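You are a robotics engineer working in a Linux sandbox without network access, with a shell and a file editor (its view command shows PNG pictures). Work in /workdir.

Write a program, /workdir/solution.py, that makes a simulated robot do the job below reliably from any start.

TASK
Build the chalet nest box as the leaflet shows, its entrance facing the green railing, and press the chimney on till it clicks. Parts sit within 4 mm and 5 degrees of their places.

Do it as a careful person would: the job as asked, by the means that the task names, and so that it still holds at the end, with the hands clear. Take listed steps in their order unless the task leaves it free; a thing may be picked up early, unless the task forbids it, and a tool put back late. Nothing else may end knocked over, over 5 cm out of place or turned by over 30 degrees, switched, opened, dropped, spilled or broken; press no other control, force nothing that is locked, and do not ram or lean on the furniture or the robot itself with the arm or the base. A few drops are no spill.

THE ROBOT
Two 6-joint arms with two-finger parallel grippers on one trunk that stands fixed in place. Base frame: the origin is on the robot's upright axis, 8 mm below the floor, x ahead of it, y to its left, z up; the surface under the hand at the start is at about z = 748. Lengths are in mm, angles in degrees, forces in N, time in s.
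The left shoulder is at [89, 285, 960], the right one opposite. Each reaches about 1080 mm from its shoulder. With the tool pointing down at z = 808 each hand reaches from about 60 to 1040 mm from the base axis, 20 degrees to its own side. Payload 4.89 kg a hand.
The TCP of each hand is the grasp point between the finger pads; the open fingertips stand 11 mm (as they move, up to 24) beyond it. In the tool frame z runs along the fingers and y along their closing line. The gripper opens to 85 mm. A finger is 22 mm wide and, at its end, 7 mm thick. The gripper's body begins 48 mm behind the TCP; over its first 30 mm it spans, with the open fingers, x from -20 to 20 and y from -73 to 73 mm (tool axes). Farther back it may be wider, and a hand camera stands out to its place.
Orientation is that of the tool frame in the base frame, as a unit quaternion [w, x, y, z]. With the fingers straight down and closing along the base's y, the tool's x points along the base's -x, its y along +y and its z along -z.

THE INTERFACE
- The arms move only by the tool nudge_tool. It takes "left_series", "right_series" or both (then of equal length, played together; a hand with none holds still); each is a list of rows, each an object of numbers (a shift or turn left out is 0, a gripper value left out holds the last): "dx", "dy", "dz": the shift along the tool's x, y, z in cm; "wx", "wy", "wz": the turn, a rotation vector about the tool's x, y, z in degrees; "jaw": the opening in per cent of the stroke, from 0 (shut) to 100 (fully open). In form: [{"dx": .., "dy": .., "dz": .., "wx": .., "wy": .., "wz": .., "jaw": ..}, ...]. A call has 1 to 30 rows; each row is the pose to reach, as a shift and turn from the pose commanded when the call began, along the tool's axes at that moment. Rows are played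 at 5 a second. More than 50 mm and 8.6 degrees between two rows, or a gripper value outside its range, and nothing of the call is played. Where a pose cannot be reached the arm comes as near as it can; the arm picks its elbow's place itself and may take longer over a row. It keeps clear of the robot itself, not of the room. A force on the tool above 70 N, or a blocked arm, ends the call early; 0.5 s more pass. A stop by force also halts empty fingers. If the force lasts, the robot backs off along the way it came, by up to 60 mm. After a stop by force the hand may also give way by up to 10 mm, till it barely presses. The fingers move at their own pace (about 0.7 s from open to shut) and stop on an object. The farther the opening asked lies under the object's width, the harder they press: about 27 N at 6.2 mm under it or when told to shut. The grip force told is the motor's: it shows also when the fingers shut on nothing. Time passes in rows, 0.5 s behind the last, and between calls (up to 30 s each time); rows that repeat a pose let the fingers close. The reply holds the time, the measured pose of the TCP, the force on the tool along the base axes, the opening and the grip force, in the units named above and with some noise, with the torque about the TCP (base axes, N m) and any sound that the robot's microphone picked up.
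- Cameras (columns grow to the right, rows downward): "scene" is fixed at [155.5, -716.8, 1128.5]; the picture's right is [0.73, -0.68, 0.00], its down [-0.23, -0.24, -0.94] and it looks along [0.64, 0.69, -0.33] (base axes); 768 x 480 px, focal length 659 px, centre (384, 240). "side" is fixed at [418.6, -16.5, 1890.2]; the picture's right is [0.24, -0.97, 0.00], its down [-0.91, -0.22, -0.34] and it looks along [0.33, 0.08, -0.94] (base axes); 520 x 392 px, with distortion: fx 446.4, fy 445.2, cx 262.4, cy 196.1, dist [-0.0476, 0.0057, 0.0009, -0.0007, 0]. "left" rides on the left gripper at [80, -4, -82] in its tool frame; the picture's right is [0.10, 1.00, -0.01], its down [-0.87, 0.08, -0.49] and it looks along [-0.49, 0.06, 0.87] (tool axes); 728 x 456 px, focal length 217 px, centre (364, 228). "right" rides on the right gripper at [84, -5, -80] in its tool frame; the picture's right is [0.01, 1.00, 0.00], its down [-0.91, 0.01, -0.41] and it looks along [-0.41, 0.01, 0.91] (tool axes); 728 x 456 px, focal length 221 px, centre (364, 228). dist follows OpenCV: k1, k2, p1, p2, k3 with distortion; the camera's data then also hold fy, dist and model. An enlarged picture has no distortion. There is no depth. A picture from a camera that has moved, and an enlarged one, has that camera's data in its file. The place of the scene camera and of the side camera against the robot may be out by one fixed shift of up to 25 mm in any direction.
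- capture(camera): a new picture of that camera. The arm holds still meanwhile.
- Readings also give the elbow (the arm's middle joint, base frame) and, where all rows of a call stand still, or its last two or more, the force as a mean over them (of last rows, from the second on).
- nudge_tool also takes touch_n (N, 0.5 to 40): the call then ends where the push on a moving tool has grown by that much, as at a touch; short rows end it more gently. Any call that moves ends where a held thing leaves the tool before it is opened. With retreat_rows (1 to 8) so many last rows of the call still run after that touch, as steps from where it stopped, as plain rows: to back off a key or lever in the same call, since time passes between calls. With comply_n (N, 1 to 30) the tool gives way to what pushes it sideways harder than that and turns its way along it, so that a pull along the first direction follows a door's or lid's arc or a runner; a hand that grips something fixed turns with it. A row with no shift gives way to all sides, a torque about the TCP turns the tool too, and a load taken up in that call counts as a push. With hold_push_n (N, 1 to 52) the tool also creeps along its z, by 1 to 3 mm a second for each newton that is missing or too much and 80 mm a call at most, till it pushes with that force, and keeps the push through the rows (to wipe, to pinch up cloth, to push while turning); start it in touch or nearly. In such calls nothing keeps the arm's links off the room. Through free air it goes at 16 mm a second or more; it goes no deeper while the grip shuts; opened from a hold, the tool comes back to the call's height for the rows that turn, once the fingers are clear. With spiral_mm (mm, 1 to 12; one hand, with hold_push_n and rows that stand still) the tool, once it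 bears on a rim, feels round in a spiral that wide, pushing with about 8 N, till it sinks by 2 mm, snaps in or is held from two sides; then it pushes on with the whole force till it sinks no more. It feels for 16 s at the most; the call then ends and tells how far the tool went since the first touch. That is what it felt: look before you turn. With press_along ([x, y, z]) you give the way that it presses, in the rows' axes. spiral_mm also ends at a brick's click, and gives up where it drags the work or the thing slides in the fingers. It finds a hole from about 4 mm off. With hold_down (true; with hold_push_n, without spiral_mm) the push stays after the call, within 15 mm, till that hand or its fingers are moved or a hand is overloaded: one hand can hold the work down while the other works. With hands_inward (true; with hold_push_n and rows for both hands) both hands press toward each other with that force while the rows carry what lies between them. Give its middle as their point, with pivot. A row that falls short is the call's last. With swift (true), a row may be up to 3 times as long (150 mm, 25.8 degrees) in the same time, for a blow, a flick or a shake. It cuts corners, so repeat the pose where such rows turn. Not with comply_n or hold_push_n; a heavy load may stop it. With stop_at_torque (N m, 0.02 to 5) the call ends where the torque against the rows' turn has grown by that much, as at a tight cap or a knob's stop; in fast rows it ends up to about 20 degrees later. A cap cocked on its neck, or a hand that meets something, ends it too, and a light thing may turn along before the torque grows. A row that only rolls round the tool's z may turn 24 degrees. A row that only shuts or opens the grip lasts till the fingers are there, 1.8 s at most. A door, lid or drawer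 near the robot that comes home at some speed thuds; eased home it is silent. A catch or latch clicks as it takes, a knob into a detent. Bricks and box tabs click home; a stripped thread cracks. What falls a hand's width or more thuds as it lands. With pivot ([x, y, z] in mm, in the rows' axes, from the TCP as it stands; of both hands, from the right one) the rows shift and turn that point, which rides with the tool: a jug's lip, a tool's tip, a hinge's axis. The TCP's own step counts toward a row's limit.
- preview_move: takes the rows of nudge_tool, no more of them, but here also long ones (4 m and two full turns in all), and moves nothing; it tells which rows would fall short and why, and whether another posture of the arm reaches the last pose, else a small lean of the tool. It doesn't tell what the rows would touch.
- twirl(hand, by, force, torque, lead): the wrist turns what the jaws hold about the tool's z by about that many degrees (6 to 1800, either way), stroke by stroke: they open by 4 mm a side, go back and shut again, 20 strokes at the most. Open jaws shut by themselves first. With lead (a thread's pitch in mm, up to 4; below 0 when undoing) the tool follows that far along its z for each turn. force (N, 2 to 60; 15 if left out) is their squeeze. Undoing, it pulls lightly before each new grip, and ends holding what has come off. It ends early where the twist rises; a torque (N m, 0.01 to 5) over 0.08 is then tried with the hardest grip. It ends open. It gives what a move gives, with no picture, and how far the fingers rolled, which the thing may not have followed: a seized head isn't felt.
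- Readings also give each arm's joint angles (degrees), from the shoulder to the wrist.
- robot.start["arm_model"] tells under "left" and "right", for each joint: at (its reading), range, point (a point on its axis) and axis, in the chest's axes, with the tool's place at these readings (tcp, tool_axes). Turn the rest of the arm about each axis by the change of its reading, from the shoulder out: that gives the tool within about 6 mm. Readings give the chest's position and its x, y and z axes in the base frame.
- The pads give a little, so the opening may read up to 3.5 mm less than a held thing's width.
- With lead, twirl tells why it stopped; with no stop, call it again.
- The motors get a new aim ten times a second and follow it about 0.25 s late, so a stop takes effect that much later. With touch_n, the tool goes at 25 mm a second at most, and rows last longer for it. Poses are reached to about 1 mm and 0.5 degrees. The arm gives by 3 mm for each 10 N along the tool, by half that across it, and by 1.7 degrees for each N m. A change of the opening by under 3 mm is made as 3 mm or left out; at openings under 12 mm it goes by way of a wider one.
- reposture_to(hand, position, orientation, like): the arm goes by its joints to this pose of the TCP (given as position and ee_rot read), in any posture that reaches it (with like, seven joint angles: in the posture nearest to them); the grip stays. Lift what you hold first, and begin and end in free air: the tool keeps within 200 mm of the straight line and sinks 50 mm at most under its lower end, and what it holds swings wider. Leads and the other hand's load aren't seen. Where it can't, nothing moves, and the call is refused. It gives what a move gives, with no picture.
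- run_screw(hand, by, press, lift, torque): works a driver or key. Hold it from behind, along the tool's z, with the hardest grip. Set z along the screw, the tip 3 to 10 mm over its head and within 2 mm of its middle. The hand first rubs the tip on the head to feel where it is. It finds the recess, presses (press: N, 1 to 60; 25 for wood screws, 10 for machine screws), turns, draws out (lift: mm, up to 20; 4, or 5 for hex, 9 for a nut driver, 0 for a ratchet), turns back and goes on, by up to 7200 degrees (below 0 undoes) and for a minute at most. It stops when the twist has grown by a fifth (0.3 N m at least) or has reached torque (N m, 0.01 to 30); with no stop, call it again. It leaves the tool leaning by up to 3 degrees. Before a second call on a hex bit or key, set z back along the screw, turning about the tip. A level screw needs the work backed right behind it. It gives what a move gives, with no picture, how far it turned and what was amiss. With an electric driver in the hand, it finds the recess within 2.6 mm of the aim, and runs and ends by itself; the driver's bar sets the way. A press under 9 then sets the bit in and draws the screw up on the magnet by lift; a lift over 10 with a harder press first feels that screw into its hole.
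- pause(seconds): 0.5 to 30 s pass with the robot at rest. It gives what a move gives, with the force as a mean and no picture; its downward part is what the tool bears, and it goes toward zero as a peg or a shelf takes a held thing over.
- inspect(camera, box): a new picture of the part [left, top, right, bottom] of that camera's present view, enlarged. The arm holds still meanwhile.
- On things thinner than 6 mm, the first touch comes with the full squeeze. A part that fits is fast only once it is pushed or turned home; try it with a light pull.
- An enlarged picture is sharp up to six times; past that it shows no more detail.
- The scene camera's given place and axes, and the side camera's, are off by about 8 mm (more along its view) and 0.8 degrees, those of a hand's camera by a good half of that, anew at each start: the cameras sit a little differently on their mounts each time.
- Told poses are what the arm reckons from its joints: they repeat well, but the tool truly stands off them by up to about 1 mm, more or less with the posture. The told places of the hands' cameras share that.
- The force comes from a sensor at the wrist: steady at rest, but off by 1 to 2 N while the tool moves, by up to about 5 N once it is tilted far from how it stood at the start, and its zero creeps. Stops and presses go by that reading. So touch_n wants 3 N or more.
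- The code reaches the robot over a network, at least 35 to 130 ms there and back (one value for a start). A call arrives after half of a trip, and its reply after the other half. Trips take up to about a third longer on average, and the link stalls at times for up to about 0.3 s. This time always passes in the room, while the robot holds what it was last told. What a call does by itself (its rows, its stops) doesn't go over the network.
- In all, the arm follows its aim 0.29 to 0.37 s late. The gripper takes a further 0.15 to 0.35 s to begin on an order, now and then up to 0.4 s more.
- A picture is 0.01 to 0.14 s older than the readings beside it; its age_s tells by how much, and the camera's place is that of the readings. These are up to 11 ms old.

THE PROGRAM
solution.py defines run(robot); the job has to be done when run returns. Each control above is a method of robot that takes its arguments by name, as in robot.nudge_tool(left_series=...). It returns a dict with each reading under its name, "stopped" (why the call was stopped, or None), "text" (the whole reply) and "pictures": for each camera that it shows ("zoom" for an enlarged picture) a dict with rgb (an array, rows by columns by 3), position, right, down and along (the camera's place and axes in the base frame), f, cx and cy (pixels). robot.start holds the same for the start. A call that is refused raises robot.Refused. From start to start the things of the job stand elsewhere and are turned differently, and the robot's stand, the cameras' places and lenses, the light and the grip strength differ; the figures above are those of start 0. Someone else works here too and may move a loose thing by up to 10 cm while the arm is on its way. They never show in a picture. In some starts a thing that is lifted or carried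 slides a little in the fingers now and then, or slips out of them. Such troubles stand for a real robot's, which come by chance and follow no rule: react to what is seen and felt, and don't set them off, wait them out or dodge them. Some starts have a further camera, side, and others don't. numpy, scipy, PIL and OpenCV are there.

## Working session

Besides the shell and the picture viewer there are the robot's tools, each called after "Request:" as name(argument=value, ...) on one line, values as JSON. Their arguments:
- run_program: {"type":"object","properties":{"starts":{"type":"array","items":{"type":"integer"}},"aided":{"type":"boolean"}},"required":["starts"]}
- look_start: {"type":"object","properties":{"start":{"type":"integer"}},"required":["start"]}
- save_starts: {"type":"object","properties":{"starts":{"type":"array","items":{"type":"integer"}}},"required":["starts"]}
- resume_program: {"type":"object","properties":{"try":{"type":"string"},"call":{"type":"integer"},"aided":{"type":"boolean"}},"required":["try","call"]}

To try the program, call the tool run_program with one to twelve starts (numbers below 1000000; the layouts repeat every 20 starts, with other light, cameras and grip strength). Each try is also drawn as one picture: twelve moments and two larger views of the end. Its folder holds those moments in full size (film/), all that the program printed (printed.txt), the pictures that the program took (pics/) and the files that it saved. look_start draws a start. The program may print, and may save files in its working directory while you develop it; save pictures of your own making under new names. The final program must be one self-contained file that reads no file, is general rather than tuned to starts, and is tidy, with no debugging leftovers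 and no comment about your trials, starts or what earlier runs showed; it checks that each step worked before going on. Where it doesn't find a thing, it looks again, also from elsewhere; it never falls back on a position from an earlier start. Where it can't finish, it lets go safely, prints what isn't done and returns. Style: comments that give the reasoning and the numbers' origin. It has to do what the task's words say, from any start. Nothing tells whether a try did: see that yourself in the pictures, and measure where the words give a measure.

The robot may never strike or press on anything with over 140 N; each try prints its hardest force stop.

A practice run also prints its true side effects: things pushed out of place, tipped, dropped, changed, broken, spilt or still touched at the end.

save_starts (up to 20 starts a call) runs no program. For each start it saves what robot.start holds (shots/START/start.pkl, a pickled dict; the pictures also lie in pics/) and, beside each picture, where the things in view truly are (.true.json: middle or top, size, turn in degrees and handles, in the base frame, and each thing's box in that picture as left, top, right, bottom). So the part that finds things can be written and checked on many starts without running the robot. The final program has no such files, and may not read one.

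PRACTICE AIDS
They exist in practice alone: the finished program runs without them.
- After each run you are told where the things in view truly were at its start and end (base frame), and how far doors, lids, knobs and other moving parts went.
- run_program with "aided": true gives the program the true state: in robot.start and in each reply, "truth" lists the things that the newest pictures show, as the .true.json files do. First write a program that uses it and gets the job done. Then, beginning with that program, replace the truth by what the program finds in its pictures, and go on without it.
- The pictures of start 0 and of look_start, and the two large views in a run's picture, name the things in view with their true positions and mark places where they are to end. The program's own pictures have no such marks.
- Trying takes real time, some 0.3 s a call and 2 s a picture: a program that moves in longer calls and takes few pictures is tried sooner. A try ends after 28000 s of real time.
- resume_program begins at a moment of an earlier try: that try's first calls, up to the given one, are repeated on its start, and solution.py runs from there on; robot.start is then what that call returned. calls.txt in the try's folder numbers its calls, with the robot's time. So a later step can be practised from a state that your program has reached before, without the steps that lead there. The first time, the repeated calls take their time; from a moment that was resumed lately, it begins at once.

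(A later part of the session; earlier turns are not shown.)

```bash
cd /workdir && cat src/40_search.py
```

```text
# ======================================================================================
# Finding things whose place is not known
# ======================================================================================

# The searched stretch of the base frame covers all that the arms can reach ahead of them.
MAP_CORNER, MAP_CELLS, CELL = np.array([100.0, -950.0]), (650, 1000), 2.0
LAYER = 10.0
TOLD_LEVEL = 748.0
MOUNT_DOUBT = np.array([5, 5, 7, 0.5, 0.5, 0.5])
SURE = 0.3    # a part that is there has a support of 0.5 to 0.9, one that is not has less than 0.2
FALLEN_ROLLS = {"roof board": (0,), "chimney": (0, 90, 180)}


def from_above(picture, image, height):
    """An image of the picture's size, laid on the map as if all of it lay at that height."""
    lens = np.array([[picture.focal, 0, picture.centre[0]], [0, picture.focal, picture.centre[1]], [0, 0, 1]])
    cells = np.array([[0, CELL, MAP_CORNER[0]], [CELL, 0, MAP_CORNER[1]], [0, 0, height], [0, 0, 1]])
    return cv2.warpPerspective(image, lens @ inverse(picture.pose)[:3] @ cells, MAP_CELLS[::-1],
                               flags=cv2.INTER_LINEAR | cv2.WARP_INVERSE_MAP)


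def open_view(picture, level, others=()):
    """1 at the pixels that look down on the table, at 25 degrees or more, past the fingers."""
    columns, rows = picture.size // 8
    pixels = lattice(np.arange(rows), np.arange(columns))[:, ::-1] * 8 + 3.5
    rays = picture.rays(pixels) @ picture.pose[:3, :3].T
    free = rays[:, 2] < -np.sin(np.radians(25))
    free[free] = picture.shows(picture.eye + rays[free] * (level - picture.eye[2]) / rays[free, 2:], others)
    return cv2.resize(free.reshape(rows, columns).astype(np.float32), tuple(picture.size.tolist())) ** 4


class Occupancy:
    """Where wood, red and green may be, in layers over the table.

    A cell is empty if a picture shows bare table through it.  A part of another colour in
    front of it tells nothing.
    """

    FAMILY = np.array([0, 0, 1, 2, -1])    # by COLOURS: both woods are one, grey cannot be told

    def __init__(self, pictures, table, others=(), layers=6):
        self.table, level = table, table[2, 3]
        sums = np.zeros((layers, *MAP_CELLS, 4), np.float32)
        for picture in pictures:
            # Colours bleed by a few pixels; a part ends where its colour has faded to under a half.
            strength = np.linalg.norm(hue_of(picture.rgb) - picture.camera.grey, axis=2)
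            solid = ramp(strength - 0.45 * cv2.dilate(strength, np.ones((7, 7))), 0.05)
            pale, brown, red, green = solid * np.moveaxis(picture.likeness(picture.rgb[:, :, None], np.arange(4)), 2, 0)
            wood = np.maximum(pale, brown)
            image = np.dstack([wood, red, green, 1 - np.max([wood, red, green], 0)])
            image = (image * open_view(picture, level, others)[..., None]).astype(np.float32)
            for layer in range(layers):
                sums[layer] += from_above(picture, image, level + (layer + 0.5) * LAYER)
        for layer in sums:
            against = 3 * layer[..., 3:] + 0.1 * layer.sum(2, keepdims=True) + 0.05
            layer /= layer + against
        self.cells = sums[..., :3].copy()

    def at(self, spots, offsets, family):
        """The cells at map spots (n x 2) plus offsets (m x 3, mm; z from the table): n x m."""
        strides = np.array(self.cells.strides) // self.cells.itemsize
        layer = np.clip(offsets[:, 2] // LAYER, 0, len(self.cells) - 1)
        steps = np.c_[layer, np.rint(offsets[:, :2] / CELL), family].astype(int)
        return self.cells.take((spots @ strides[1:3])[:, None] + steps @ strides, mode="clip")

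    def candidates(self, shape, rest, known, count, slack=4.0):
        """Free poses at which the shape, resting so, is filled and has air round it; best first."""
        family = self.FAMILY[shape.skin_colour]
        points, normals = apply(rest, shape.skin), shape.skin_normal @ rest[:3, :3].T
        # Where few views see past it, a part seems up to 5 mm fatter; so the air is also probed farther out.
        dice = np.random.default_rng(0)
        inner = points - 0.7 * slack * normals
        outer = points + (slack + dice.uniform(1, 7, (len(points), 1))) * normals
        inside = dice.permutation(np.flatnonzero(family >= 0))
        around = (family >= 0) & (shape.distance(apply(inverse(rest), outer)) > 0.7 * slack)
        # Each side and each colour counts alike, however small: the ends tell long from short.
        sides = [np.flatnonzero(around & (normals[:, axis] * way > 0.55)) for axis in (0, 1) for way in (-1, 1)]
        sides = [dice.permutation(side)[:14] for side in sides if len(side)]
        fills = [inside[family[inside] == one] for one in np.unique(family[inside])]
        fills = [fill[:30] for fill in fills if len(fill) > 5]
        main = max(fills, key=len)
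        core = main[np.argsort(np.linalg.norm(inner[main, :2], axis=1))[[0, -1, -2, -3]]]
        stride = int(slack // 3)
        spots = lattice(*[np.arange(0, n, stride) for n in MAP_CELLS]).astype(int)
        spots = spots[self.at(spots, inner[core[:1]] * UP, family[core[:1]])[:, 0] > 0.3]
        on_table = (MAP_CORNER + spots * CELL - self.table[:2, 3]) @ self.table[:2, :2]
        spots = spots[(np.abs(on_table) < TABLE_HALF).all(1)]
        found = [np.zeros((0, 4))]
        for yaw in range(0, 360, 3):
            filled, empty = apply(turn(z=yaw), inner), apply(turn(z=yaw), outer)
            likely = spots[self.at(spots, filled[core], family[core]).mean(1) > 0.4]
            score = (np.mean([self.at(likely, filled[fill], family[fill]).mean(1) for fill in fills], 0)
                     - np.mean([self.at(likely, empty[side], family[side]).mean(1) for side in sides], 0))
            found.append(np.c_[score, MAP_CORNER + likely * CELL, np.full(len(likely), yaw)][score > 0.22])
        found, poses = np.vstack(found), []
        while len(found) and len(poses) < count:
            _, x, y, yaw = found[found[:, 0].argmax()]
            frame = shift(x, y, self.table[2, 3]) @ turn(z=yaw)
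            if not any(overlap(Body("trial", shape, frame @ rest), body, 0.3) for body in known):
                poses.append(frame @ rest)
            apart = np.abs((found[:, 1:3] - [x, y]) @ frame[:2, :2])
            found = found[(apart > [0.5 * shape.radius, 14]).any(1) | (np.abs(wrapped(2 * (found[:, 3] - yaw))) > 40)]
        return poses


def resting(shape, lean):
    """The shape's pose when it is turned so, with its middle over the origin and its foot at z = 0."""
    middle, foot = apply(lean, shape.middle), apply(lean, shape.corners)[:, 2].min()
    return shift(-middle[0], -middle[1], -foot) @ lean


def overlap(first, second, share=0.08):
    """Whether two bodies claim the same room, with more than that share of either."""
    return near(first, second) and any(
        (a.distance(apply(b.pose, b.shape.skin - 3 * b.shape.skin_normal)) < 0).mean() > share
        for a, b in ((first, second), (second, first)))


def near(first, second):
    return np.linalg.norm(first.middle - second.middle) < first.shape.radius + second.shape.radius


def without(bodies, body):
    return [other for other in bodies if other is not body]


def cameras_of(pictures):
    return list(dict.fromkeys(picture.camera for picture in pictures))


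def table_hue(pictures):
    """The commonest hue among the pixels that are neither dark nor strongly coloured."""
    rgb = np.vstack([picture.rgb[:picture.size[1] * 2 // 3:4, ::4].reshape(-1, 3) for picture in pictures])
    hues = hue_of(rgb[(rgb[:, 1] > 60) & (rgb.max(1) < 245)])
    grey = np.array([0.03, 0.07], np.float32)    # the table is a slightly warm grey
    for radius in (0.2, 0.12, 0.08, 0.05, 0.05):
        grey = np.median(hues[np.linalg.norm(hues - grey, axis=1) < radius], 0)
    return grey


def features(picture):
    """Rays (in the camera's axes) through a picture's marked points, and their descriptions."""
    grey = cv2.cvtColor(picture.rgb, cv2.COLOR_RGB2GRAY).astype(np.uint8)
    finder = cv2.SIFT_create(1200, contrastThreshold=0.012, enable_precise_upscale=True)
    points, looks = finder.detectAndCompute(grey, None)
    rays = picture.rays(np.array([point.pt for point in points]))
    free = picture.shows(apply(picture.pose, 300 * rays))
    return rays[free], np.sqrt(looks / looks.sum(1, keepdims=True))[free]


def calibrate(pictures):
    """Set the cameras' mounts so that rays to the same marks meet.

    A hand camera sits up to a centimetre off its told place, a joint has 0.8 mm of play.  The
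    wood's grain and the leaflet's print serve as marks, so nothing need be recognised yet.
    """
    marks, pairs = [features(picture) for picture in pictures], []
    for i, j in itertools.combinations(range(len(pictures)), 2):
        unlike = 1 - marks[i][1] @ marks[j][1].T
        mate, nearest = unlike.argmin(1), np.partition(unlike, 1, axis=1)
        sure = (nearest[:, 0] < 0.55 * nearest[:, 1]) & (unlike.argmin(0)[mate] == np.arange(len(mate)))
        pairs.append((np.tile([i, j], (sure.sum(), 1)), np.stack([marks[i][0][sure], marks[j][0][mate[sure]]], 1)))
    views, rays = map(np.concatenate, zip(*pairs))
    cameras = cameras_of(pictures)

    def misses(mounts):
        """Set the mounts, and tell by how many pixels the two rays of each pair pass each other."""
        for camera, mount in zip(cameras, mounts.reshape(-1, 6)):
            camera.mount = motion(mount)
        poses = np.array([picture.pose for picture in pictures])[views]
        eyes, ways = poses[..., :3, 3], np.einsum("...ij,...j->...i", poses[..., :3, :3], rays)
        normals = np.cross((eyes[:, 0] - eyes[:, 1])[:, None], ways)
        return pictures[0].focal * dot(normals[:, 0], ways[:, 1]) / np.linalg.norm(normals, axis=(1, 2))

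    firmness = np.tile(MOUNT_DOUBT, len(cameras)) ** -2.0
    mounts = np.zeros(len(firmness))
    for tolerance in (6, 4, 3, 2, 1.5, 1, 0.7, 0.5, 0.4, 0.4):
        miss = misses(mounts)
        rates = np.array([(misses(mounts + 0.001 * one) - miss) / 0.001 for one in np.eye(len(mounts))])
        weighted = rates * (tolerance / (tolerance ** 2 + miss ** 2)) ** 2
        mounts -= np.linalg.solve(weighted @ rates.T + np.diag(firmness), weighted @ miss + firmness * mounts)
    misses(mounts)


def table_level(pictures):
    """The height at which the grain of the bare table, seen from all sides, falls together."""
    grains = []
    for picture in pictures:
        logs = np.log(picture.rgb.mean(2) + 10)
        grain = np.clip(logs - cv2.GaussianBlur(logs, (0, 0), 4), -0.05, 0.05)
        bare = cv2.erode(picture.likeness(cv2.blur(picture.rgb, (3, 3)), COLOURS.index("grey")), np.ones((9, 9)))
        grains.append((grain * bare * open_view(picture, TOLD_LEVEL)).astype(np.float32))

    def agreement(level):
        return np.square(sum(from_above(picture, grain, level) for picture, grain in zip(pictures, grains))).sum()

    rough = max(TOLD_LEVEL + np.arange(-30, 25, 3), key=agreement)
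    return max(rough + np.arange(-2, 2.1, 0.5), key=agreement)


def adjust(pictures, bodies, kit, reaches):
    """Refine the mounts, the table's height, the kit's size and the parts' places together."""
    cameras = cameras_of(pictures)
    doubt = np.r_[5, 0.05, np.tile(MOUNT_DOUBT / 3, len(cameras)), np.tile([5, 5, 5], len(bodies))]
    drift = np.zeros(len(doubt))
    mounts, places = np.split(np.arange(2, len(doubt)), [6 * len(cameras)])
    mounts, places = mounts.reshape(-1, 6), places.reshape(-1, 3)
    for reach in reaches:
        edges, rates = [], []
        for body, place in zip(bodies, places):
            for found in edges_in(best_pictures(pictures, body, 8), body, without(bodies, body), reach):
                rate = np.zeros((found.count, len(doubt)))
                rate[:, [*place, 0]] = found.rates(body.pose)[:, [0, 1, 5, 2]]
                rate[:, 1] = dot(found.points - body.pose[:3, 3], found.outward)
                rate[:, mounts[cameras.index(found.picture.camera)]] = -found.rates(found.picture.pose)
                edges.append(found)
                rates.append(rate)
        change = settle(edges, rates, doubt, 0 * drift, drift, reach / np.array([3, 3, 4, 5]))
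        drift += change
        kit = Kit(kit.scale * (1 + change[1]))
        bodies = [kit.body(body.kind, body.pose @ shift(x, y, change[0]) @ turn(z=yaw))
                  for body, (x, y, yaw) in zip(bodies, change[places])]
        for camera, mount in zip(cameras, change[mounts]):
            camera.mount = camera.mount @ motion(mount)
    return bodies, kit


def find_floor(pictures, occupancy):
    """The floor, with the kit of its size, and how well the pictures bear it out."""
    kits, found = [Kit(scale) for scale in (1.0, 0.92, 0.96, 1.04, 1.08)], [(0, None, None)]
    for pose in occupancy.candidates(kits[0].shapes["floor"], shift(x=-15), [], 3, slack=12):
        views = best_pictures(pictures, kits[0].body("floor", pose), 4)
        for kit in kits:
            floor = fit(kit.body("floor", pose), views, [], [10, 10, 2, 0.01, 0.01, 10], (16, 16, 0, 0, 0, 6))
            found.append((support(floor, views, []), floor, kit))
        if max(one[0] for one in found) > 0.35:
            break
    return max(found, key=lambda one: one[0])


def ring_shade(gable, pictures, others, scale):
    """The red in the ring's place over the red beside it: about 1 if plain, 0.4 at the entrance."""
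    ratios = []
    for picture, way in itertools.product(pictures, (1, -1)):
        face = gable.pose @ shift(0, way * THICK[1] * scale, RING_HEIGHT * scale) @ turn(x=-90 * way)
        if dot(unit(picture.eye - face[:3, 3]), face[:3, 2]) > 0.25:
            spokes = np.array([turn(z=angle)[:3, 0] for angle in range(0, 360, 20)]) * scale
            ring, beside = apply(face, spokes * RING_RADIUS), apply(face, spokes * (RING_RADIUS + 8))
            seen = picture.shows(ring, others) & picture.shows(beside, others)
            reds = picture.sample(picture.project(np.array([ring, beside]))[0])[..., 0]
            ratios += list((reds[0] / (reds[1] + 1))[seen])
    return np.median(ratios) if len(ratios) > 5 else None


def likeliest(kit, body, pictures, others):
    """The body or, if that fits better, a part of like shape at its place; with its support."""
    rivals = [body]
    if body.kind.endswith(("log", "gable")):
        rivals += [fit(kit.body(kind, body.pose), pictures, others, ON_TABLE, (18, 3, 0, 0, 0, 2))
                   for kind in ("long log", "short log", "plain gable") if kit.shapes[kind] is not body.shape]
    return max(((support(one, pictures, others), one) for one in rivals), key=lambda option: option[0])


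def refit_standing(body, pictures, others):
    """Close neighbours may have drawn a fit off, along or across; so try farther in both ways."""
    for search in ((5, 16, 0, 0, 0, 8), (30, 3, 0, 0, 0, 2)):
        body = max(body, fit(body, pictures, others, ON_TABLE, search), key=lambda one: support(one, pictures, others))
    return body


def refit_leaning(body, pictures, others):
    """The fit of a part that may lean on something, or lie with one end on it."""
    score = support(body, pictures, others)
    for search in ((0, 10, 10, 30, 0, 0), (0, 0, 10, 0, 12, 6), (15, 3, 3, 0, 0, 0), (0, 4, 4, 16, 0, 0)):
        moved = fit(body, pictures, others, FREE, search)
        gain = support(moved, pictures, others) - score
        if gain > 0.03:    # more freedom alone gains about that much
            body, score = moved, score + gain
    return body


def find_parts(pictures, occupancy, kit, wanted, known, fallen=False):
    """Parts of the wanted kinds that are not yet known: standing ones, or fallen ones too."""
    trials = []
    for kind in sorted({kind.replace("entrance", "plain") for kind in wanted}):
        shape = kit.shapes[kind]
        for roll in FALLEN_ROLLS.get(kind, (0, 35, 65, 90)) if fallen else (0,):
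            for pose in occupancy.candidates(shape, resting(shape, turn(x=roll)), known, 5 if fallen else 25):
                views = best_pictures(pictures, kit.body(kind, pose), 4)
                for yaw in (0, 180) if kind == "roof board" or roll else (0,):
                    body = kit.body(kind, turned_about(apply(pose, shape.middle), yaw * UP, pose))
                    body = fit(body, views, known, ON_TABLE, (9, 9, 0, 0, 0, 400 / shape.radius))
                    trials.append((support(body, views, known), body, views))
    # The best are taken first.  What they hide no longer counts against the others.
    found, wanted, refitted = [], list(wanted), []
    while trials and wanted:
        trials.sort(key=lambda trial: -trial[0])
        rough = [trial for trial in trials[:6 if fallen else 1] if trial[1] not in refitted and trial[0] > SURE / 2]
        score, body, views = (rough or trials)[0]
        trials = [trial for trial in trials if trial[1] is not body]
        if rough:
            body = refit_standing(body, views, known + found)
            body = refit_leaning(body, views, known + found) if fallen else body
            score, body = likeliest(kit, body, views, known + found)
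            refitted.append(body)
            trials.append((score, body, views))
            continue
        if score < SURE:
            break
        if "gable" in body.kind:
            shade = ring_shade(body, best_pictures(pictures, body, 10), known + found, kit.scale)
            if shade is None:
                continue
            body.kind = "entrance gable" if shade < 0.8 else "plain gable"
        if "log" in body.kind and tilt(body.pose) > 90:    # a log is the same either way up
            body.pose = body.pose @ shift(z=body.shape.high[2]) @ turn(x=180)
        if (body.kind in wanted and well_seen(body, views, known + found)
                and not any(overlap(body, other) for other in known + found)):
            wanted.remove(body.kind)
            found.append(body)
            trials = [(support(one, views, known + found) if near(one, body) else score, one, views)
                      for score, one, views in trials if not overlap(one, body)]
    return found


# The furniture, measured in the pictures: half the table top's depth and width; a wall stands
# 18 mm beyond its left end, and the balcony's rail, 300 mm higher, 45 mm beyond its far edge.
TABLE_HALF = np.array([394.0, 639.0])
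WALL_Y, RAIL_X, RAIL_Z = 657.0, 439.0, 305.0


def on_table(table, points):
    return (np.abs(apply(inverse(table), points)[:, :2]) < TABLE_HALF - 25).all()


def find_table(pictures, level):
    """The pose of the table top's middle, x away from the robot: the best-edged rectangle."""
    slopes, seen = np.zeros((2, *MAP_CELLS, 3), np.float32), np.zeros(MAP_CELLS, np.float32)
    for picture in pictures:
        logs = cv2.GaussianBlur(from_above(picture, np.log(picture.rgb + 20), level), (0, 0), 2)
        valid = cv2.erode(from_above(picture, open_view(picture, level), level), np.ones((13, 13)))
        seen += valid
        # Slopes of what is not at this height lie elsewhere in each picture, and average out.
        slopes += np.array(np.gradient(logs, axis=(0, 1))) * valid[..., None]
    slopes /= seen[..., None] + 1
    middle = np.array(MAP_CELLS) / 2
    half_x, half_y = (TABLE_HALF / CELL).astype(int)
    best = (-1, None)
    for yaw in np.arange(-30, 30.1, 0.75):
        axes = turn(z=yaw)[:2, :2]
        warp = cv2.getRotationMatrix2D(tuple(middle[::-1]), -yaw, 1)
        along_x, along_y = (cv2.warpAffine(np.minimum(np.abs(np.tensordot(axis.astype(np.float32), slopes, 1)).sum(2), 0.08),
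                                           warp, MAP_CELLS[::-1]) for axis in axes.T)
        long_sides = np.pad(cv2.blur(along_x, (2 * half_y, 1), borderType=cv2.BORDER_CONSTANT), ((half_x, half_x), (0, 0)))
        ends = np.pad(cv2.blur(along_y, (1, 2 * half_x), borderType=cv2.BORDER_CONSTANT), ((0, 0), (half_y, half_y)))
        score = (np.sqrt(np.abs([long_sides[:-2 * half_x], long_sides[2 * half_x:],
                                 ends[:, :-2 * half_y], ends[:, 2 * half_y:]]))).sum(0)
        if score.max() > best[0]:
            cell = middle + axes @ (np.unravel_index(score.argmax(), score.shape) - middle)
            best = (score.max(), shift(*(MAP_CORNER + cell * CELL), level) @ turn(z=yaw))
    return best[1]


def find_furniture(pictures, table):
    """What the arms have to keep off.  The leaflet leans on its stand behind the table's middle."""
    sheet = Shape([block((0, 280), (-195, 195), (-3, 0), "paper", pose=turn(y=-60))])
    leaflet = Body("leaflet", sheet, table @ shift(195, 15), margin=3)
    leaflet = fit(leaflet, pictures, [], ON_TABLE, (50, 50, 0, 0, 0, 6))
    room = Shape([block((-900, 900), (WALL_Y, WALL_Y + 300), (-100, 2000)),
                  block((RAIL_X, RAIL_X + 300), (-2000, 2000), (-100, RAIL_Z))], visible=False)
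    top = Shape([block((-TABLE_HALF[0], TABLE_HALF[0]), (-2000, TABLE_HALF[1]), (-300, 0))], visible=False)
    stand = Shape([Prism([(4, 0), (144, 240), (200, 0)], (-195, 195))], visible=False)
    return [leaflet, Body("stand", stand, leaflet.pose), Body("wall and rail", room, table), Body("table", top, table)]
```

```bash
cd /workdir && cat src/50_arms.py src/60_plans.py
```

```text
# ======================================================================================
# The arms: what they reach, the room they take up, and how they are moved
# ======================================================================================

STROKE = 85.0
MOST_STRETCH = 808.0    # of 817 mm with a straight elbow: 17 degrees of bend are left
MOST_ROLL = 168.0       # the last joint ends at 175 degrees


class Trouble(Exception):
    """A step has not worked.  `spot` is where things may no longer be as they were."""

    def __init__(self, message, spot=None):
        super().__init__(message)
        self.spot = spot


def hand_spheres(gap):
    """Spheres (x, y, z, radius) round the fingers, knuckles, body and camera, in the tool frame."""
    inner, tip = gap / 2, fingertip(gap)
    # Small ones mark a finger's corners: it is 7 mm thick at the tip, 13.5 mm from 7 mm behind it.
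    half = [(x, inner + out - 1, tip - back - 1, 1.2) for x in (-10, -3.5, 3.5, 10)
            for out, back in ((2, 0), (7, 0), (13, 7), (13.5, 20), (13.5, 33))]
    half += [(0, inner + 7, tip - 15, 6.5), (0, inner + 16, tip - 52, 18),
             (0, inner / 2 + 44, tip / 2 - 62, 13), (0, 55, -70, 19), (0, 20, -68, 19)]
    middle = [(0, 0, -120, 42), (0, 0, -160, 42), (0, 0, -200, 45), (-45, 0, -103, 25),
              (55, -4, -105, 15), (92, -4, -95, 28)]
    return np.vstack([half, np.array(half) * [1, -1, 1, 1], middle])


class Arm:
    """One arm.  Its geometry takes single tool poses as well as arrays of them."""

    def __init__(self, robot, hand):
        self.robot, self.hand, self.side = robot, hand, SIDE[hand]
        self.camera = Camera()
        model = robot.start["arm_model"][hand]
        self.base = np.add(robot.start["chest position"], model["point"][0])
        self.reading = robot.start
        self.aim = self.pose    # the pose last commanded, from which rows are counted
        self.held = None        # a body whose pose is given in the tool frame
        self.clicks = 0

    # The links' lengths and offsets below are those between the joint axes of the arm model.

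    def _wrist(self, poses):
        """The wrist's centre from the base, the axis of shoulder and elbow, and the fifth axis."""
        wrist = poses[..., :3, 3] - 242 * poses[..., :3, 2] - self.base
        away = np.maximum(np.hypot(wrist[..., 0], wrist[..., 1]), 135)
        azimuth = np.arctan2(wrist[..., 1], wrist[..., 0]) + self.side * np.arcsin(134 / away)
        across = np.stack([-np.sin(azimuth), np.cos(azimuth), 0 * azimuth], -1)
        return wrist, self.side * across, unit(np.cross(poses[..., :3, 2], across))

    def stretch(self, poses):
        """The distance that upper arm and forearm have to span."""
        wrist, outward, fifth = self._wrist(poses)
        return np.linalg.norm(wrist - 100 * fifth + 134 * outward, axis=-1)

    def roll(self, poses):
        fifth = self._wrist(poses)[2]
        return np.degrees(np.arctan2(dot(fifth, poses[..., :3, 1]), -dot(fifth, poses[..., :3, 0])))

    def reaches(self, poses):
        return (self.stretch(poses) < MOST_STRETCH) & (np.abs(self.roll(poses)) < MOST_ROLL)

    def posed(self, position, pointing, roll):
        """The tool's pose from where it points and the angle of the last joint."""
        pose = shift(*position) @ turn(*swing(-UP, pointing)) @ turn(y=180)
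        return pose @ turn(z=roll - self.roll(pose))

    def spheres(self, poses, gap):
        """Centres (poses x spheres x 3) and radii of spheres round hand, wrist and forearm."""
        hand = hand_spheres(gap)
        wrist, outward, fifth = self._wrist(poses)
        knee = wrist - 100 * fifth
        end = knee + 134 * outward
        span = np.linalg.norm(end, axis=-1, keepdims=True)
        along = np.minimum((span ** 2 + 425 ** 2 - 392 ** 2) / (2 * span), 425)
        elbow = (along * end + np.sqrt(425 ** 2 - along ** 2) * np.cross(end, self.side * outward)) / span
        links = [wrist, knee] + [end + share * (elbow - end) for share in np.linspace(0, 1, 6)]
        centres = hand[:, :3] @ poses[:, :3, :3].transpose(0, 2, 1) + poses[:, None, :3, 3]
        return (np.concatenate([centres, np.stack(links, 1) + self.base], 1),
                np.r_[hand[:, 3], 68, 68, 68, 55, 55, 55, 60, 75])

    def clearance(self, poses, gap, obstacles, held=None):
        """The least distance from the obstacles at each of the poses."""
        centres, radii = self.spheres(poses, gap)
        if held is not None:
            points = apply(held.pose, held.shape.edge[::2])
            points = points @ poses[:, :3, :3].transpose(0, 2, 1) + poses[:, None, :3, 3]
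            centres, radii = np.concatenate([centres, points], 1), np.r_[radii, np.zeros(points.shape[1])]
        radii = np.broadcast_to(radii, centres.shape[:2])
        gaps = np.full(radii.shape, 60.0)
        for body in obstacles:
            close = np.linalg.norm(centres - body.middle, axis=2) < body.shape.radius + radii + gaps
            gaps[close] = np.minimum(gaps[close], body.distance(centres[close]) - radii[close])
        return gaps.min(1)

    def as_body(self, pose=None, smallest=5.0, grown=0.0):
        """Cubes round the arm's spheres, of those from a radius on."""
        pose = self.pose if pose is None else pose
        centres, radii = self.spheres(pose[None], self.gap)
        cubes = [block(*np.c_[centre - radius - grown, centre + radius + grown])
                 for centre, radius in zip(apply(inverse(pose), centres[0]), radii) if radius >= smallest]
        return Body("arm", Shape(cubes, visible=False), pose)

    def load(self):
        """The held part, in the base frame."""
        return self.held.at(self.pose @ self.held.pose)

    def gripper(self):
        return Body("gripper", gripper_shape(self.gap), self.pose, margin=2.5)

    def way(self, start, goal, step=45.0, angle=8.0):
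        """Poses along a straight line, on which the last joint never passes its stop."""
        rolls = self.roll(start), self.roll(goal)
        count = int(np.linalg.norm(goal[:3, 3] - start[:3, 3]) / step) + 1
        while True:
            poses = np.array([self.posed(blend[:, 3], blend[:, 2], roll) for blend, roll in
                              zip(np.linspace(start[:3], goal[:3], count + 1), np.linspace(*rolls, count + 1))])
            turns = Rotation.from_matrix(poses[1:, :3, :3] @ poses[:-1, :3, :3].transpose(0, 2, 1))
            excess = np.degrees(turns.magnitude().max()) / angle
            if excess <= 1:
                return poses[1:]
            count = int(count * min(excess, 4)) + 1

    @property
    def pose(self):
        turned = Rotation.from_quat(np.roll(self.reading[self.hand + "_ee_rot"], -1))
        return pose_of(self.reading[self.hand + "_position"], turned)

    @property
    def gap(self):
        return self.reading[self.hand + "_finger_gap"]

    @property
    def force(self):
        return np.array(self.reading[self.hand + "_force"])

    @property
    def moment(self):
        """About the TCP, in N mm."""
        return 1000 * np.array(self.reading[self.hand + "_moment"])

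    def play(self, poses, gap=None, **options):
        """Go through the poses, a row each.  Returns why the arm stopped early, or None."""
        for first in range(0, len(poses), 20):    # 20 rows turn by less than 180 degrees
            rows = []
            for pose in poses[first:first + 20]:
                six = as_six(inverse(self.aim) @ pose) / [10, 10, 10, 1, 1, 1]
                rows.append(dict(zip(("dx", "dy", "dz", "wx", "wy", "wz"), six.tolist())))
                if gap is not None:
                    rows[-1]["jaw"] = float(100 * gap / STROKE)
            self.reading = self.robot.nudge_tool(**{self.hand + "_series": rows}, **options)
            stopped = self.reading["stopped"]
            self.clicks += len(re.findall(r"heard.*(snap|click)", self.reading["text"]))
            if self.held and ("left the tool" in (stopped or "") or self.gap < 5):
                part, self.held, self.aim = self.load(), None, self.pose
                raise Trouble(f"the {part.kind} slipped out of the fingers", part.middle)
            if stopped:    # the commanded pose then lies on the line, as far along as the tool got
                line = unit(pose[:3, 3] - self.aim[:3, 3])
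                pose = shift(*line * dot(self.pose[:3, 3] - pose[:3, 3], line)) @ pose
            # The joints stick by up to 1 mm and half a degree, which is no error of the aim.
            miss = as_six(inverse(pose) @ self.pose)
            lost = np.abs(miss / [3, 3, 3, 1.2, 1.2, 1.2]).max() > 1 and np.linalg.norm(self.force) < 10
            self.aim = pose @ motion(miss * (1 if lost else 0.1))
            if stopped:
                return stopped
        return None

    def go(self, goal, step=45.0, gap=None, **options):
        return self.play(self.way(self.aim, goal, step), gap, **options)

    def move(self, goal, step=45.0):
        """Go where nothing should be in the way."""
        if self.go(goal, step):
            raise Trouble(self.reading["stopped"], self.pose[:3, 3])

    def grip(self, gap):
        self.play([self.aim], gap)


# ======================================================================================
# Choosing a hold on a part, and a way through the air
# ======================================================================================

HOVER = 75.0    # a part lifted so far clears the tallest loose part, a 60 mm gable
ABOVE = 24.0    # over the mouth of its joint, a part has room even if it has slid in the fingers
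JOINT_DEPTH = {"long log": 20, "short log": 20, "entrance gable": 20, "plain gable": 20,
               "ridge beam": 15, "roof board": PEG_LENGTH, "chimney": TENON}
JOINT_SPAN = {"long log": CORNER_X, "short log": CORNER_Y, "entrance gable": CORNER_Y, "plain gable": CORNER_Y,
              "ridge beam": CORNER_X, "roof board": CORNER_X, "chimney": 0}

# Where the fingers take a part: y of the held strip, its width, heights of the fingertips over
# the part's foot, and places along it.  Logs are held deep, so that they cannot rock; gables
# above the entrance; boards by the batten; the chimney by its overhanging cap.
ALONG = (0, 20, -20, 36, -36, 52, -52, 68, -68, 84, -84)
LOG_HOLDS = [(0, 14, (15, 27), ALONG)]
GABLE_HOLDS = [(0, 14, (31,), (0, 15, -15)), (0, 14, (14,), (46, -46))]
HOLDS = {"long log": LOG_HOLDS, "short log": LOG_HOLDS, "entrance gable": GABLE_HOLDS, "plain gable": GABLE_HOLDS,
         "ridge beam": [(0, 14, (10, 20), ALONG)], "roof board": [(BATTEN_Y, 14, (10,), (0, 15, -15))],
         "chimney": [(0, 32, (20,), (0,))]}
# A part that has fallen flat is taken by its foot and top: their distance, and places along it.
FLAT_HOLDS = {"long log": (LOG_HEIGHT, ALONG), "short log": (LOG_HEIGHT, ALONG), "ridge beam": (RIDGE_HEIGHT, ALONG),
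              "entrance gable": (59.5, (0,)), "plain gable": (59.5, (0,))}
SPARE, LEAST_SPARE = 12.0, 6.0    # the fingers open so much wider than the part
PITCHES = (0, 12, -12, 24, -24, 35, -35, 45, -45, 55, -55)
LEANS = (0, 8, -8, 16, -16, 23, -23)

Hold = namedtuple("Hold", "cost tool width")    # the tool's pose in the part's frame
Plan = namedtuple("Plan", "cost arm part hold lean gap")
NO_WAY = 1000.0


def twists(kind):
    """The turns about its upright after which a part is the same as before."""
    return [turn(z=yaw) for yaw in range(0, 360, {"chimney": 90, "roof board": 360}.get(kind, 180))]


def holds_on(kit, kind, strip, width, heights, places, best=0):
    """Holds on a strip (a frame with y across it).  Pitching the hand over it stretches the reach."""
    width, heights, places = (np.multiply(size, kit.scale) for size in (width, heights, places))
    shape, spheres = kit.shapes[kind], hand_spheres(width + 10)
    for yaw, pitch, height, x in itertools.product(range(0, 360, 90 if kind == "chimney" else 180),
                                                   PITCHES, heights, places[np.abs(places) < shape.high[0]]):
        # The pads' middle, 10 mm behind their 22 mm wide ends, lies so far over their lowest corner.
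        rise = 10 * np.cos(np.radians(pitch)) + 11 * np.sin(np.radians(abs(pitch)))
        tool = (kit.scaled(strip) @ shift(x, 0, height + rise) @ turn(z=yaw) @ turn(y=180 + pitch)
                @ shift(z=10 - fingertip(width)))
        cost = abs(pitch) * (1 + abs(pitch) / 60) + 0.7 * abs(abs(x) - best) + 2 * (height - heights[0])
        if (shape.distance(apply(tool, spheres[:, :3])) > spheres[:, 3]).all():
            yield Hold(cost + 2 * max(abs(x) - 40, 0), tool, width)


@functools.cache
def holds(kit, kind, flat=False):
    """All holds on a part that stands, or that lies flat; the plainest come first."""
    if flat:    # 36 mm off the middle leaves the middle to the other hand
        width, places = FLAT_HOLDS[kind]
        strips = [(shift(0, y, width / 2) @ turn(x=90 * np.sign(y)), width, (3.5, 8), places, 36) for y in THICK]
    else:
        strips = [(shift(y=y), *rest) for y, *rest in HOLDS[kind]]
    return sorted((hold for strip in strips for hold in holds_on(kit, kind, *strip)), key=lambda hold: hold.cost)


def taking(part, hold, lean):
    """The tool's pose, and the way back from there, which is as upright as the held faces allow.

    Leaning fingers tip the part on its foot's edge as they shut.
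    """
    edge = hold.tool[1, 3] - np.sign(lean) * hold.width / 2
    across = (part.pose @ hold.tool)[:3, 1]
    tool = part.pose @ shift(y=edge) @ turn(x=lean) @ shift(y=-edge) @ hold.tool
    return tool, unit(UP - across[2] * across)


def access_cost(arm, tool, way, gap, obstacles, held=None):
    """What speaks against coming to this pose in a straight line from tool + way.

    The weights make a millimetre of missing room as bad as 4 degrees of pitch, and keep the
    arm off the ends of its reach and roll, and on its own side, where there is a choice.
    """
    poses = np.array([shift(*way * share) @ tool for share in (0, 0.15, 0.35, 0.65, 1)])
    if not arm.reaches(poses).all():
        return np.inf
    room = arm.clearance(poses, gap, obstacles, held).min()
    if room < 1.2:
        return np.inf
    return (0.6 * max(arm.stretch(poses).max() - 775, 0) + 4 * max(7 - room, 0) + 20 * max(2.5 - room, 0)
            + 0.6 * max(np.abs(arm.roll(poses)).max() - 130, 0) + 0.02 * abs(arm.roll(tool))
            + 0.03 * abs(tool[1, 3] - arm.base[1]))


def placing_cost(arm, kind, goal, hold, obstacles):
    """What speaks against setting a part so held at the goal, and the goal's easiest twist."""
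    way = goal[:3, 2] * (JOINT_DEPTH[kind] + ABOVE)
    return min(((access_cost(arm, goal @ twist @ hold.tool, way, hold.width + SPARE, obstacles), twist)
                for twist in twists(kind)), key=lambda option: option[0])


def plan_transfer(arms, kit, part, goal, obstacles):
    """The easiest way to take the part up and, if a goal is given, to set it there in that hold."""
    best = Plan(NO_WAY, None, part, None, 0, 0)
    choice = [(hold, LEANS if part.kind in FLAT_HOLDS else (0,)) for hold in holds(kit, part.kind)]
    if goal is None and part.kind in FLAT_HOLDS and tilt(part.pose) > 30:
        choice += [(hold, (0,)) for hold in holds(kit, part.kind, flat=True)]
    for (hold, leans), arm in itertools.product(choice, arms):
        if (hold.cost >= best.cost or tilt(part.pose @ hold.tool) < 115
                or arm.stretch(part.pose @ hold.tool) > MOST_STRETCH + 110):
            continue    # no lean makes up for that
        placing = 0 if goal is None else placing_cost(arm, part.kind, goal, hold, obstacles)[0]
        for lean, spare in itertools.product(leans, (SPARE, LEAST_SPARE)):
            cost = hold.cost + placing + 4 * abs(lean) + 2.5 * (SPARE - spare)
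            if cost < best.cost:
                # Coming straight down, leaning fingers need 1.3 mm more for each degree.
                (tool, way), gap = taking(part, hold, lean), hold.width + spare + 1.3 * abs(lean)
                cost += access_cost(arm, tool, HOVER * way, gap, obstacles)
                if cost < best.cost:
                    best = Plan(cost, arm, part, hold, lean, gap)
    return best


def pokes(arms, point, obstacles, yaws=(0,)):
    """Ways (cost, arm, tool) to bring the lowest corner of the shut fingertips down to a point."""
    for arm, pitch, yaw in itertools.product(arms, (0, 10, 20, 30, 45), yaws):
        tool = turn(z=heading(point - arm.base)) @ turn(y=180 - pitch) @ turn(z=yaw)
        corners = apply(tool, lattice((-11, 11), (-7, 7), [fingertip(0)]))
        tool = shift(*point - corners[corners[:, 2] < corners[:, 2].min() + 0.1].mean(0)) @ tool
        cost = pitch + access_cost(arm, tool, HOVER * UP, 0, obstacles)
        if cost < NO_WAY:
            yield cost, arm, tool


def plan_shove(arms, kit, part, table, obstacles):
    """A push (cost, arm, tool, stroke) that slides a wedged or far part to where it can be taken."""
    best = (NO_WAY, None, None, None)
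    for length, yaw in itertools.product((40, 80, 130), range(0, 360, 90)):
        way = turn(z=heading(part.pose[:3, 0]) + yaw)[:3, 0]
        moved = part.at(shift(*length * way) @ part.pose)
        swept = np.vstack([apply(part.pose, part.shape.edge) + step * way for step in range(10, length + 1, 10)])
        if not on_table(table, swept) or min(body.distance(swept).min() for body in obstacles) < -4:
            continue
        # The fingertips come down 20 mm behind it, and low enough to catch a part that lies flat.
        point = part.middle + way * (((part.corners - part.middle) @ way).min() - 20)
        point[2] = part.corners[:, 2].min() + 4
        then = length + min(plan_transfer(arms, kit, moved, None, obstacles).cost, NO_WAY / 2)
        for cost, arm, tool in pokes(arms, point, obstacles + [part], (0, 45, 90, 135)):
            cost += then + access_cost(arm, tool, (length + 12) * way, 0, obstacles)
            if cost < best[0]:
                best = (cost, arm, tool, (length + 12) * way)
    return best


def plan_handover(giver, taker, kit, spot, obstacles):
    """A pose for the giver and a hold for the taker, both hands leaning 45 degrees toward the part."""
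    part = giver.held
    in_part = giver.as_body(smallest=0, grown=4).at(inverse(part.pose))
    spheres = hand_spheres(2 * THICK[1] + 2 * SPARE)
    free = [hold for hold in holds(kit, part.kind)
            if (in_part.distance(apply(hold.tool, spheres[:, :3])) > spheres[:, 3] + 3).all()][:6]
    facing = np.sign(inverse(part.pose)[1, 2])    # 1 where the giver's fingers point along the part's y
    options = []
    for yaw in range(-60, 61, 20):
        pose = (shift(*spot) @ turn(z=yaw + 90 + 90 * facing * giver.side) @ turn(x=-45 * facing)
                @ shift(*-part.shape.middle))
        tool = pose @ inverse(part.pose)
        cost = access_cost(giver, tool, 0 * UP, giver.gap, obstacles, part) + 0.2 * abs(yaw)
        around = obstacles + [giver.as_body(tool)]
        options += [(cost + hold.cost + access_cost(taker, pose @ hold.tool, HOVER * pose[:3, 2],
                                                    hold.width + 2 * SPARE, around), tool, hold) for hold in free]
    return min(options, key=lambda option: option[0], default=(np.inf, None, None))


class Mouths:
    """Where the two ends of a joint may truly lie, and so where to aim next.

    The pictures tell the joint's place to about 0.7 mm; the parts under its two ends each have
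    0.8 mm of play besides.  An end that is aimed within 0.9 mm goes in; rounded edges lead
    some in from twice as far.
    """

    def __init__(self, half_span):
        dice = np.random.default_rng(0)
        self.half_span = half_span
        self.guesses = 0.7 * dice.standard_t(4, (3000, 1, 2)) + dice.uniform(-0.8, 0.8, (3000, 2, 2)) * (half_span > 0)
        self.belief = np.ones(len(self.guesses))

    def _misses(self, x, y, yaw):
        sway = np.radians(yaw) * self.half_span
        return np.abs(self.guesses - [[x, y - sway], [x, y + sway]]).max(2)

    def next_aim(self, tried, caught):
        """(x, y, yaw) to try, after those ends caught with the part standing as `tried`."""
        misses = self._misses(*tried)
        self.belief *= np.where(np.where(caught, misses > 0.9, misses < 1.8), 1, 0.1).prod(1)
        steps = np.arange(-4, 4.1, 0.4)
        return max(lattice(steps, steps, (0, -0.4, 0.4) if self.half_span else (0,)),
                   key=lambda aim: (self._misses(*aim) < 0.9).all(1) @ self.belief)


def route(arm, start, goal, gap, obstacles):
    """Poses to the goal that keep clear of everything: as low and as direct as can be."""
    ends = np.array([start, goal])
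    needed = min(25, arm.clearance(ends, gap, obstacles, arm.held).min() - 1)
    stretch = max(MOST_STRETCH, arm.stretch(ends).max()) + 2
    detours = sorted(itertools.product(range(0, 361, 40), (0, 30, 90, 200), (0, 30, 90, 200)), key=sum)
    for rise, *drawn_in in detours:
        height = ends[:, 2, 3].min() + rise
        corners = [shift(*unit(arm.base - end[:3, 3])[:2] * draw, max(height - end[2, 3], 0)) @ end
                   for end, draw in zip(ends, drawn_in)]
        legs = [(a, b) for a, b in zip([start] + corners, corners + [goal]) if not np.allclose(a, b)]
        legs = legs or [(goal, goal)]
        poses = np.vstack([arm.way(a, b) for a, b in legs])
        if arm.stretch(poses).max() < stretch and arm.clearance(poses, gap, obstacles, arm.held).min() > needed:
            between = np.vstack([arm.way(a, b, 12, 4) for a, b in legs])
            if arm.clearance(between, gap, obstacles, arm.held).min() > needed:
                return poses
    return None
```

```bash
cd /workdir && cat src/70_bench.py
```

```text
# ======================================================================================
# The bench: what stands where, kept up to date by looking
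# ======================================================================================


# The first views of the left hand as (x, y, yaw, tilt); the right hand's are their mirror image.
# They are taken 330 mm over the table, which is above the leaflet's top, and differ in heading
# and tilt so that the camera's error can be told from the scene.
FIRST_VIEWS = ((600, 300, 180, 0), (780, 300, 90, 15), (560, 290, 120, 22), (790, 200, 175, 5),
               (700, 190, 265, 8), (540, 260, 220, 12))


class Bench:
    def __init__(self, robot):
        self.robot = robot
        self.arms = [Arm(robot, hand) for hand in HANDS]
        self.scene_camera = Camera()
        self.kit = self.table = self.floor = None
        self.furniture, self.loose = [], []
        self.built = []    # bodies whose poses are given in the floor's frame

    def other(self, arm):
        return self.arms[1 - self.arms.index(arm)]

    def box(self):
        """The nest box as far as it is built."""
        return [self.floor] + [body.at(self.floor.pose @ body.pose) for body in self.built]

    def standing(self):
        """All that may hide a part, other than the box."""
        return self.furniture[:1] + self.loose

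    def obstacles(self):
        return self.furniture + self.loose + (self.box() if self.floor else [])

    def over_floor(self, point):
        x, y, _ = apply(inverse(self.floor.pose), point)
        return self.floor.shape.distance([[x, y, DECK / 2]])[0] < 0

    @staticmethod
    def loads(*arms):
        return [arm.load() for arm in arms if arm.held]

    # ---- moving through the air ----

    def fly(self, arm, goal, gap=None):
        """Take the hand to the goal, if need be by way of its parking spot.  Whether there is a way."""
        obstacles = self.obstacles() + [self.other(arm).as_body()] + self.loads(self.other(arm))
        opening, spot = arm.gap if gap is None else max(gap, arm.gap), self.parking_spots(arm)[0]
        for stops in ([goal], [spot, goal]):
            legs = [route(arm, a, b, opening, obstacles) for a, b in zip([arm.aim] + stops, stops)]
            if all(leg is not None for leg in legs):
                if arm.play(np.vstack(legs), gap):
                    raise Trouble(arm.reading["stopped"], arm.pose[:3, 3])
                return True
        return False

    def travel(self, arm, goal, gap=None):
        self.park(self.other(arm), [goal])
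        if not self.fly(arm, goal, gap):
            raise Trouble(f"the {arm.hand} hand finds no free way")

    def parking_spots(self, arm):
        """High and to its own side, above the scene camera's view; then farther and farther back."""
        return [arm.posed([x, self.table[1, 3] * share + y * arm.side, self.table[2, 3] + z], -UP, 0)
                for x, y, z, share in ((550, 380, 420, 1), (420, 450, 480, 0.5), (290, 480, 520, 0))]

    def park(self, arm, goals=()):
        """Take the hand out of the way of the other one, which is bound for those goals."""
        busy = self.other(arm)
        keep_off = self.furniture + [busy.as_body(shift(z=rise) @ pose, 10) for pose in [busy.aim, *goals]
                                     for rise in (0, 80)]
        spots = np.array(self.parking_spots(arm))
        for spot in spots[np.argsort(-np.minimum(arm.clearance(spots, STROKE, keep_off, arm.held), 35), kind="stable")]:
            if np.linalg.norm(arm.aim[:3, 3] - spot[:3, 3]) < 20 or self.fly(arm, spot):
                return

    # ---- taking pictures ----

    def look(self, arm):
        """A hand camera's whole view."""
        rows, columns = self.robot.start["pictures"][arm.hand]["rgb"].shape[:2]
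        data = self.robot.inspect(camera=arm.hand, box=[0, 0, columns, rows])["pictures"]["zoom"]
        return Picture(data, arm.camera, [arm.gripper(), self.other(arm).gripper()])

    def watch(self, point, half_width):
        """The scene camera's view of the room round a point, enlarged."""
        whole = Picture(self.robot.start["pictures"]["scene"], self.scene_camera)
        pixel, depth = whole.project(point)
        half = whole.size * np.clip(half_width * whole.focal / depth / whole.size[0], 1 / 12, 1 / 2)
        pixel = np.clip(pixel, half, whole.size - half)
        box = np.r_[pixel - half, pixel + half].round().astype(int).tolist()
        data = self.robot.inspect(camera="scene", box=box)["pictures"]["zoom"]
        screens = [body for arm in self.arms for body in (arm.gripper(), arm.as_body(smallest=25))]
        return Picture(data, self.scene_camera, screens)

    def glance(self, point, azimuth, slant=25.0, distance=330.0):
        """A picture of the point from that side, or from as near to it as a hand can get."""
        arm = min(self.arms, key=lambda one: abs(one.base[1] - point[1]))
        for draw_in, rise in itertools.product(range(0, 320, 45), (0, 80)):
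            eye = point + distance * (turn(z=azimuth) @ turn(y=slant))[:3, 2] + rise * UP
            eye[:2] += draw_in * unit(arm.base + [300, 0, 0] - eye)[:2]
            # Past the fingers, the camera's view centres 12 degrees off the tool's axis.
            poses = np.array([shift(*eye) @ turn(*swing(-UP, point - eye)) @ turn(z=yaw) @ turn(y=192)
                              @ shift(-82, 4, 81) for yaw in range(0, 360, 30)])
            poses = poses[arm.reaches(poses) & (arm.clearance(poses, STROKE, self.obstacles(), arm.held) > 30)]
            if len(poses):
                pose = poses[np.abs(arm.roll(poses)).argmin()]
                self.park(self.other(arm), [pose])
                if self.fly(arm, pose, None if arm.held else STROKE):
                    picture = self.look(arm)
                    picture.screens += self.loads(arm)
                    return [picture]
        return []

    def look_round(self, point, count=4):
        return [picture for azimuth in np.linspace(45, 405, count, endpoint=False)
                for picture in self.glance(point, azimuth)]

    def look_over_table(self, ys):
        return [picture for y in ys for x, azimuth in ((-120, 180), (150, 0))
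                for picture in self.glance(apply(self.table, [x, y, 0]), azimuth + 60 * np.sign(x * y), 12, 390)]

    # ---- finding things ----

    def survey(self):
        """Calibrate the cameras and find the table, the floor and the parts."""
        pictures = []
        for x, y, yaw, tilt in FIRST_VIEWS:
            for arm in self.arms:
                arm.go(shift(x, 25 + y * arm.side, TOLD_LEVEL + 330) @ turn(z=yaw * arm.side) @ turn(x=180)
                       @ turn(y=tilt), gap=STROKE)
                pictures.append(self.look(arm))
        for arm in self.arms:
            arm.camera.grey = table_hue([picture for picture in pictures if picture.camera is arm.camera])
        calibrate(pictures)
        self.table = find_table(pictures, table_level(pictures))
        self.furniture = find_furniture(pictures, self.table)
        pictures += self.look_over_table((-380, 420))

        occupancy = Occupancy(pictures, self.table, self.standing())
        score, floor, kit = find_floor(pictures, occupancy)
        if score < 0.2:
            raise Trouble("the floor is not to be seen")
        (floor,), kit = adjust(pictures, [floor], kit, (4, 2.5))
        parts = find_parts(pictures, occupancy, kit, [kind for kind, _ in kit.steps],
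                           [floor] + self.standing())
        (self.floor, *self.loose), self.kit = adjust(pictures, [floor] + parts, kit, (3, 2, 2))
        self.table[2, 3] = self.floor.pose[2, 3]
        self.set_up_scene_camera()

    def set_up_scene_camera(self):
        """Its place is told to some 40 mm only; the parts just found tell it better."""
        for arm in self.arms:
            self.park(arm)
        picture = self.watch(self.floor.middle, 330)
        bare = apply(self.floor.pose, lattice(range(-350, 350, 15), range(-350, 350, 15), [0]))
        bare = bare[picture.shows(bare, self.standing() + self.box())]
        self.scene_camera.grey = np.median(hue_of(picture.sample(picture.project(bare)[0][None])[0]), 0)
        self.anchor(picture, self.box() + self.loose, [], [30, 30, 20, 1.5, 1.5, 1], (60, 60, 0, 0, 0, 0))
        self.anchor(picture, self.box() + self.loose, [], [30, 30, 20, 1.5, 1.5, 1], (4, 4, 40, 0, 0, 2))

    def anchor(self, picture, bodies, others, doubt, search):
        """Shift the picture's camera so that the bodies show where they are known to be."""
        frame = shift(*bodies[0].middle - picture.eye) @ picture.pose
        moved = fit_motion(bodies, [picture], others, frame, doubt, search)
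        picture.camera.mount = inverse(picture.told) @ inverse(moved) @ picture.pose

    def missing(self):
        kinds = [kind for kind, _ in self.kit.steps]
        for body in self.built + self.loose + self.loads(*self.arms):
            kinds.remove(body.kind)
        return kinds

    def follow_parts(self, pictures):
        """Refit the loose parts that these pictures show well; forget and return those that are gone."""
        gone = []
        for part in list(self.loose):
            others = without(self.standing(), part) + self.box()
            views = [picture for picture in best_pictures(pictures, part, 4)
                     if np.linalg.norm(picture.eye - part.middle) < 500]
            if not well_seen(part, views, others):
                continue
            moved = fit(part, views, others, ON_TABLE / 5, (3, 3, 0, 0, 0, 2))
            if support(moved, views, others) > SURE:
                part.pose = moved.pose
            else:
                self.loose.remove(part)
                gone.append(part)
        return gone

    def follow_box(self, pictures, others, search=(3, 3, 0, 0, 0, 0)):
        """Refit the box, which slides at a push of 5 N.  Whether it is still about where it was."""
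        moved = fit_motion(self.box(), pictures, others, self.floor.pose, [2, 2, 0.3, 0.01, 0.01, 1], search)
        box = [body.at(moved @ body.pose) for body in self.box()]
        found = joint_support(box, pictures, others) > SURE
        if found:
            self.floor.pose = box[0].pose
        return found

    def take_stock(self, pictures):
        """Bring what is known up to date with these pictures."""
        occupancy = Occupancy(pictures, self.table, self.furniture[:1])
        views, before = best_pictures(pictures, self.floor, 4), self.floor.pose
        if not self.follow_box(views, self.standing()):
            for self.floor.pose in occupancy.candidates(self.floor.shape, shift(x=-15), [], 3, slack=12) + [before]:
                if self.follow_box(views, self.standing(), (16, 16, 0, 0, 0, 6)):
                    break
        self.follow_parts(pictures)
        if self.missing():
            occupancy = Occupancy(pictures, self.table, self.furniture[:1] + self.box())
            self.loose += find_parts(pictures, occupancy, self.kit, self.missing(), self.standing() + self.box(),
                                     fallen=True)
```

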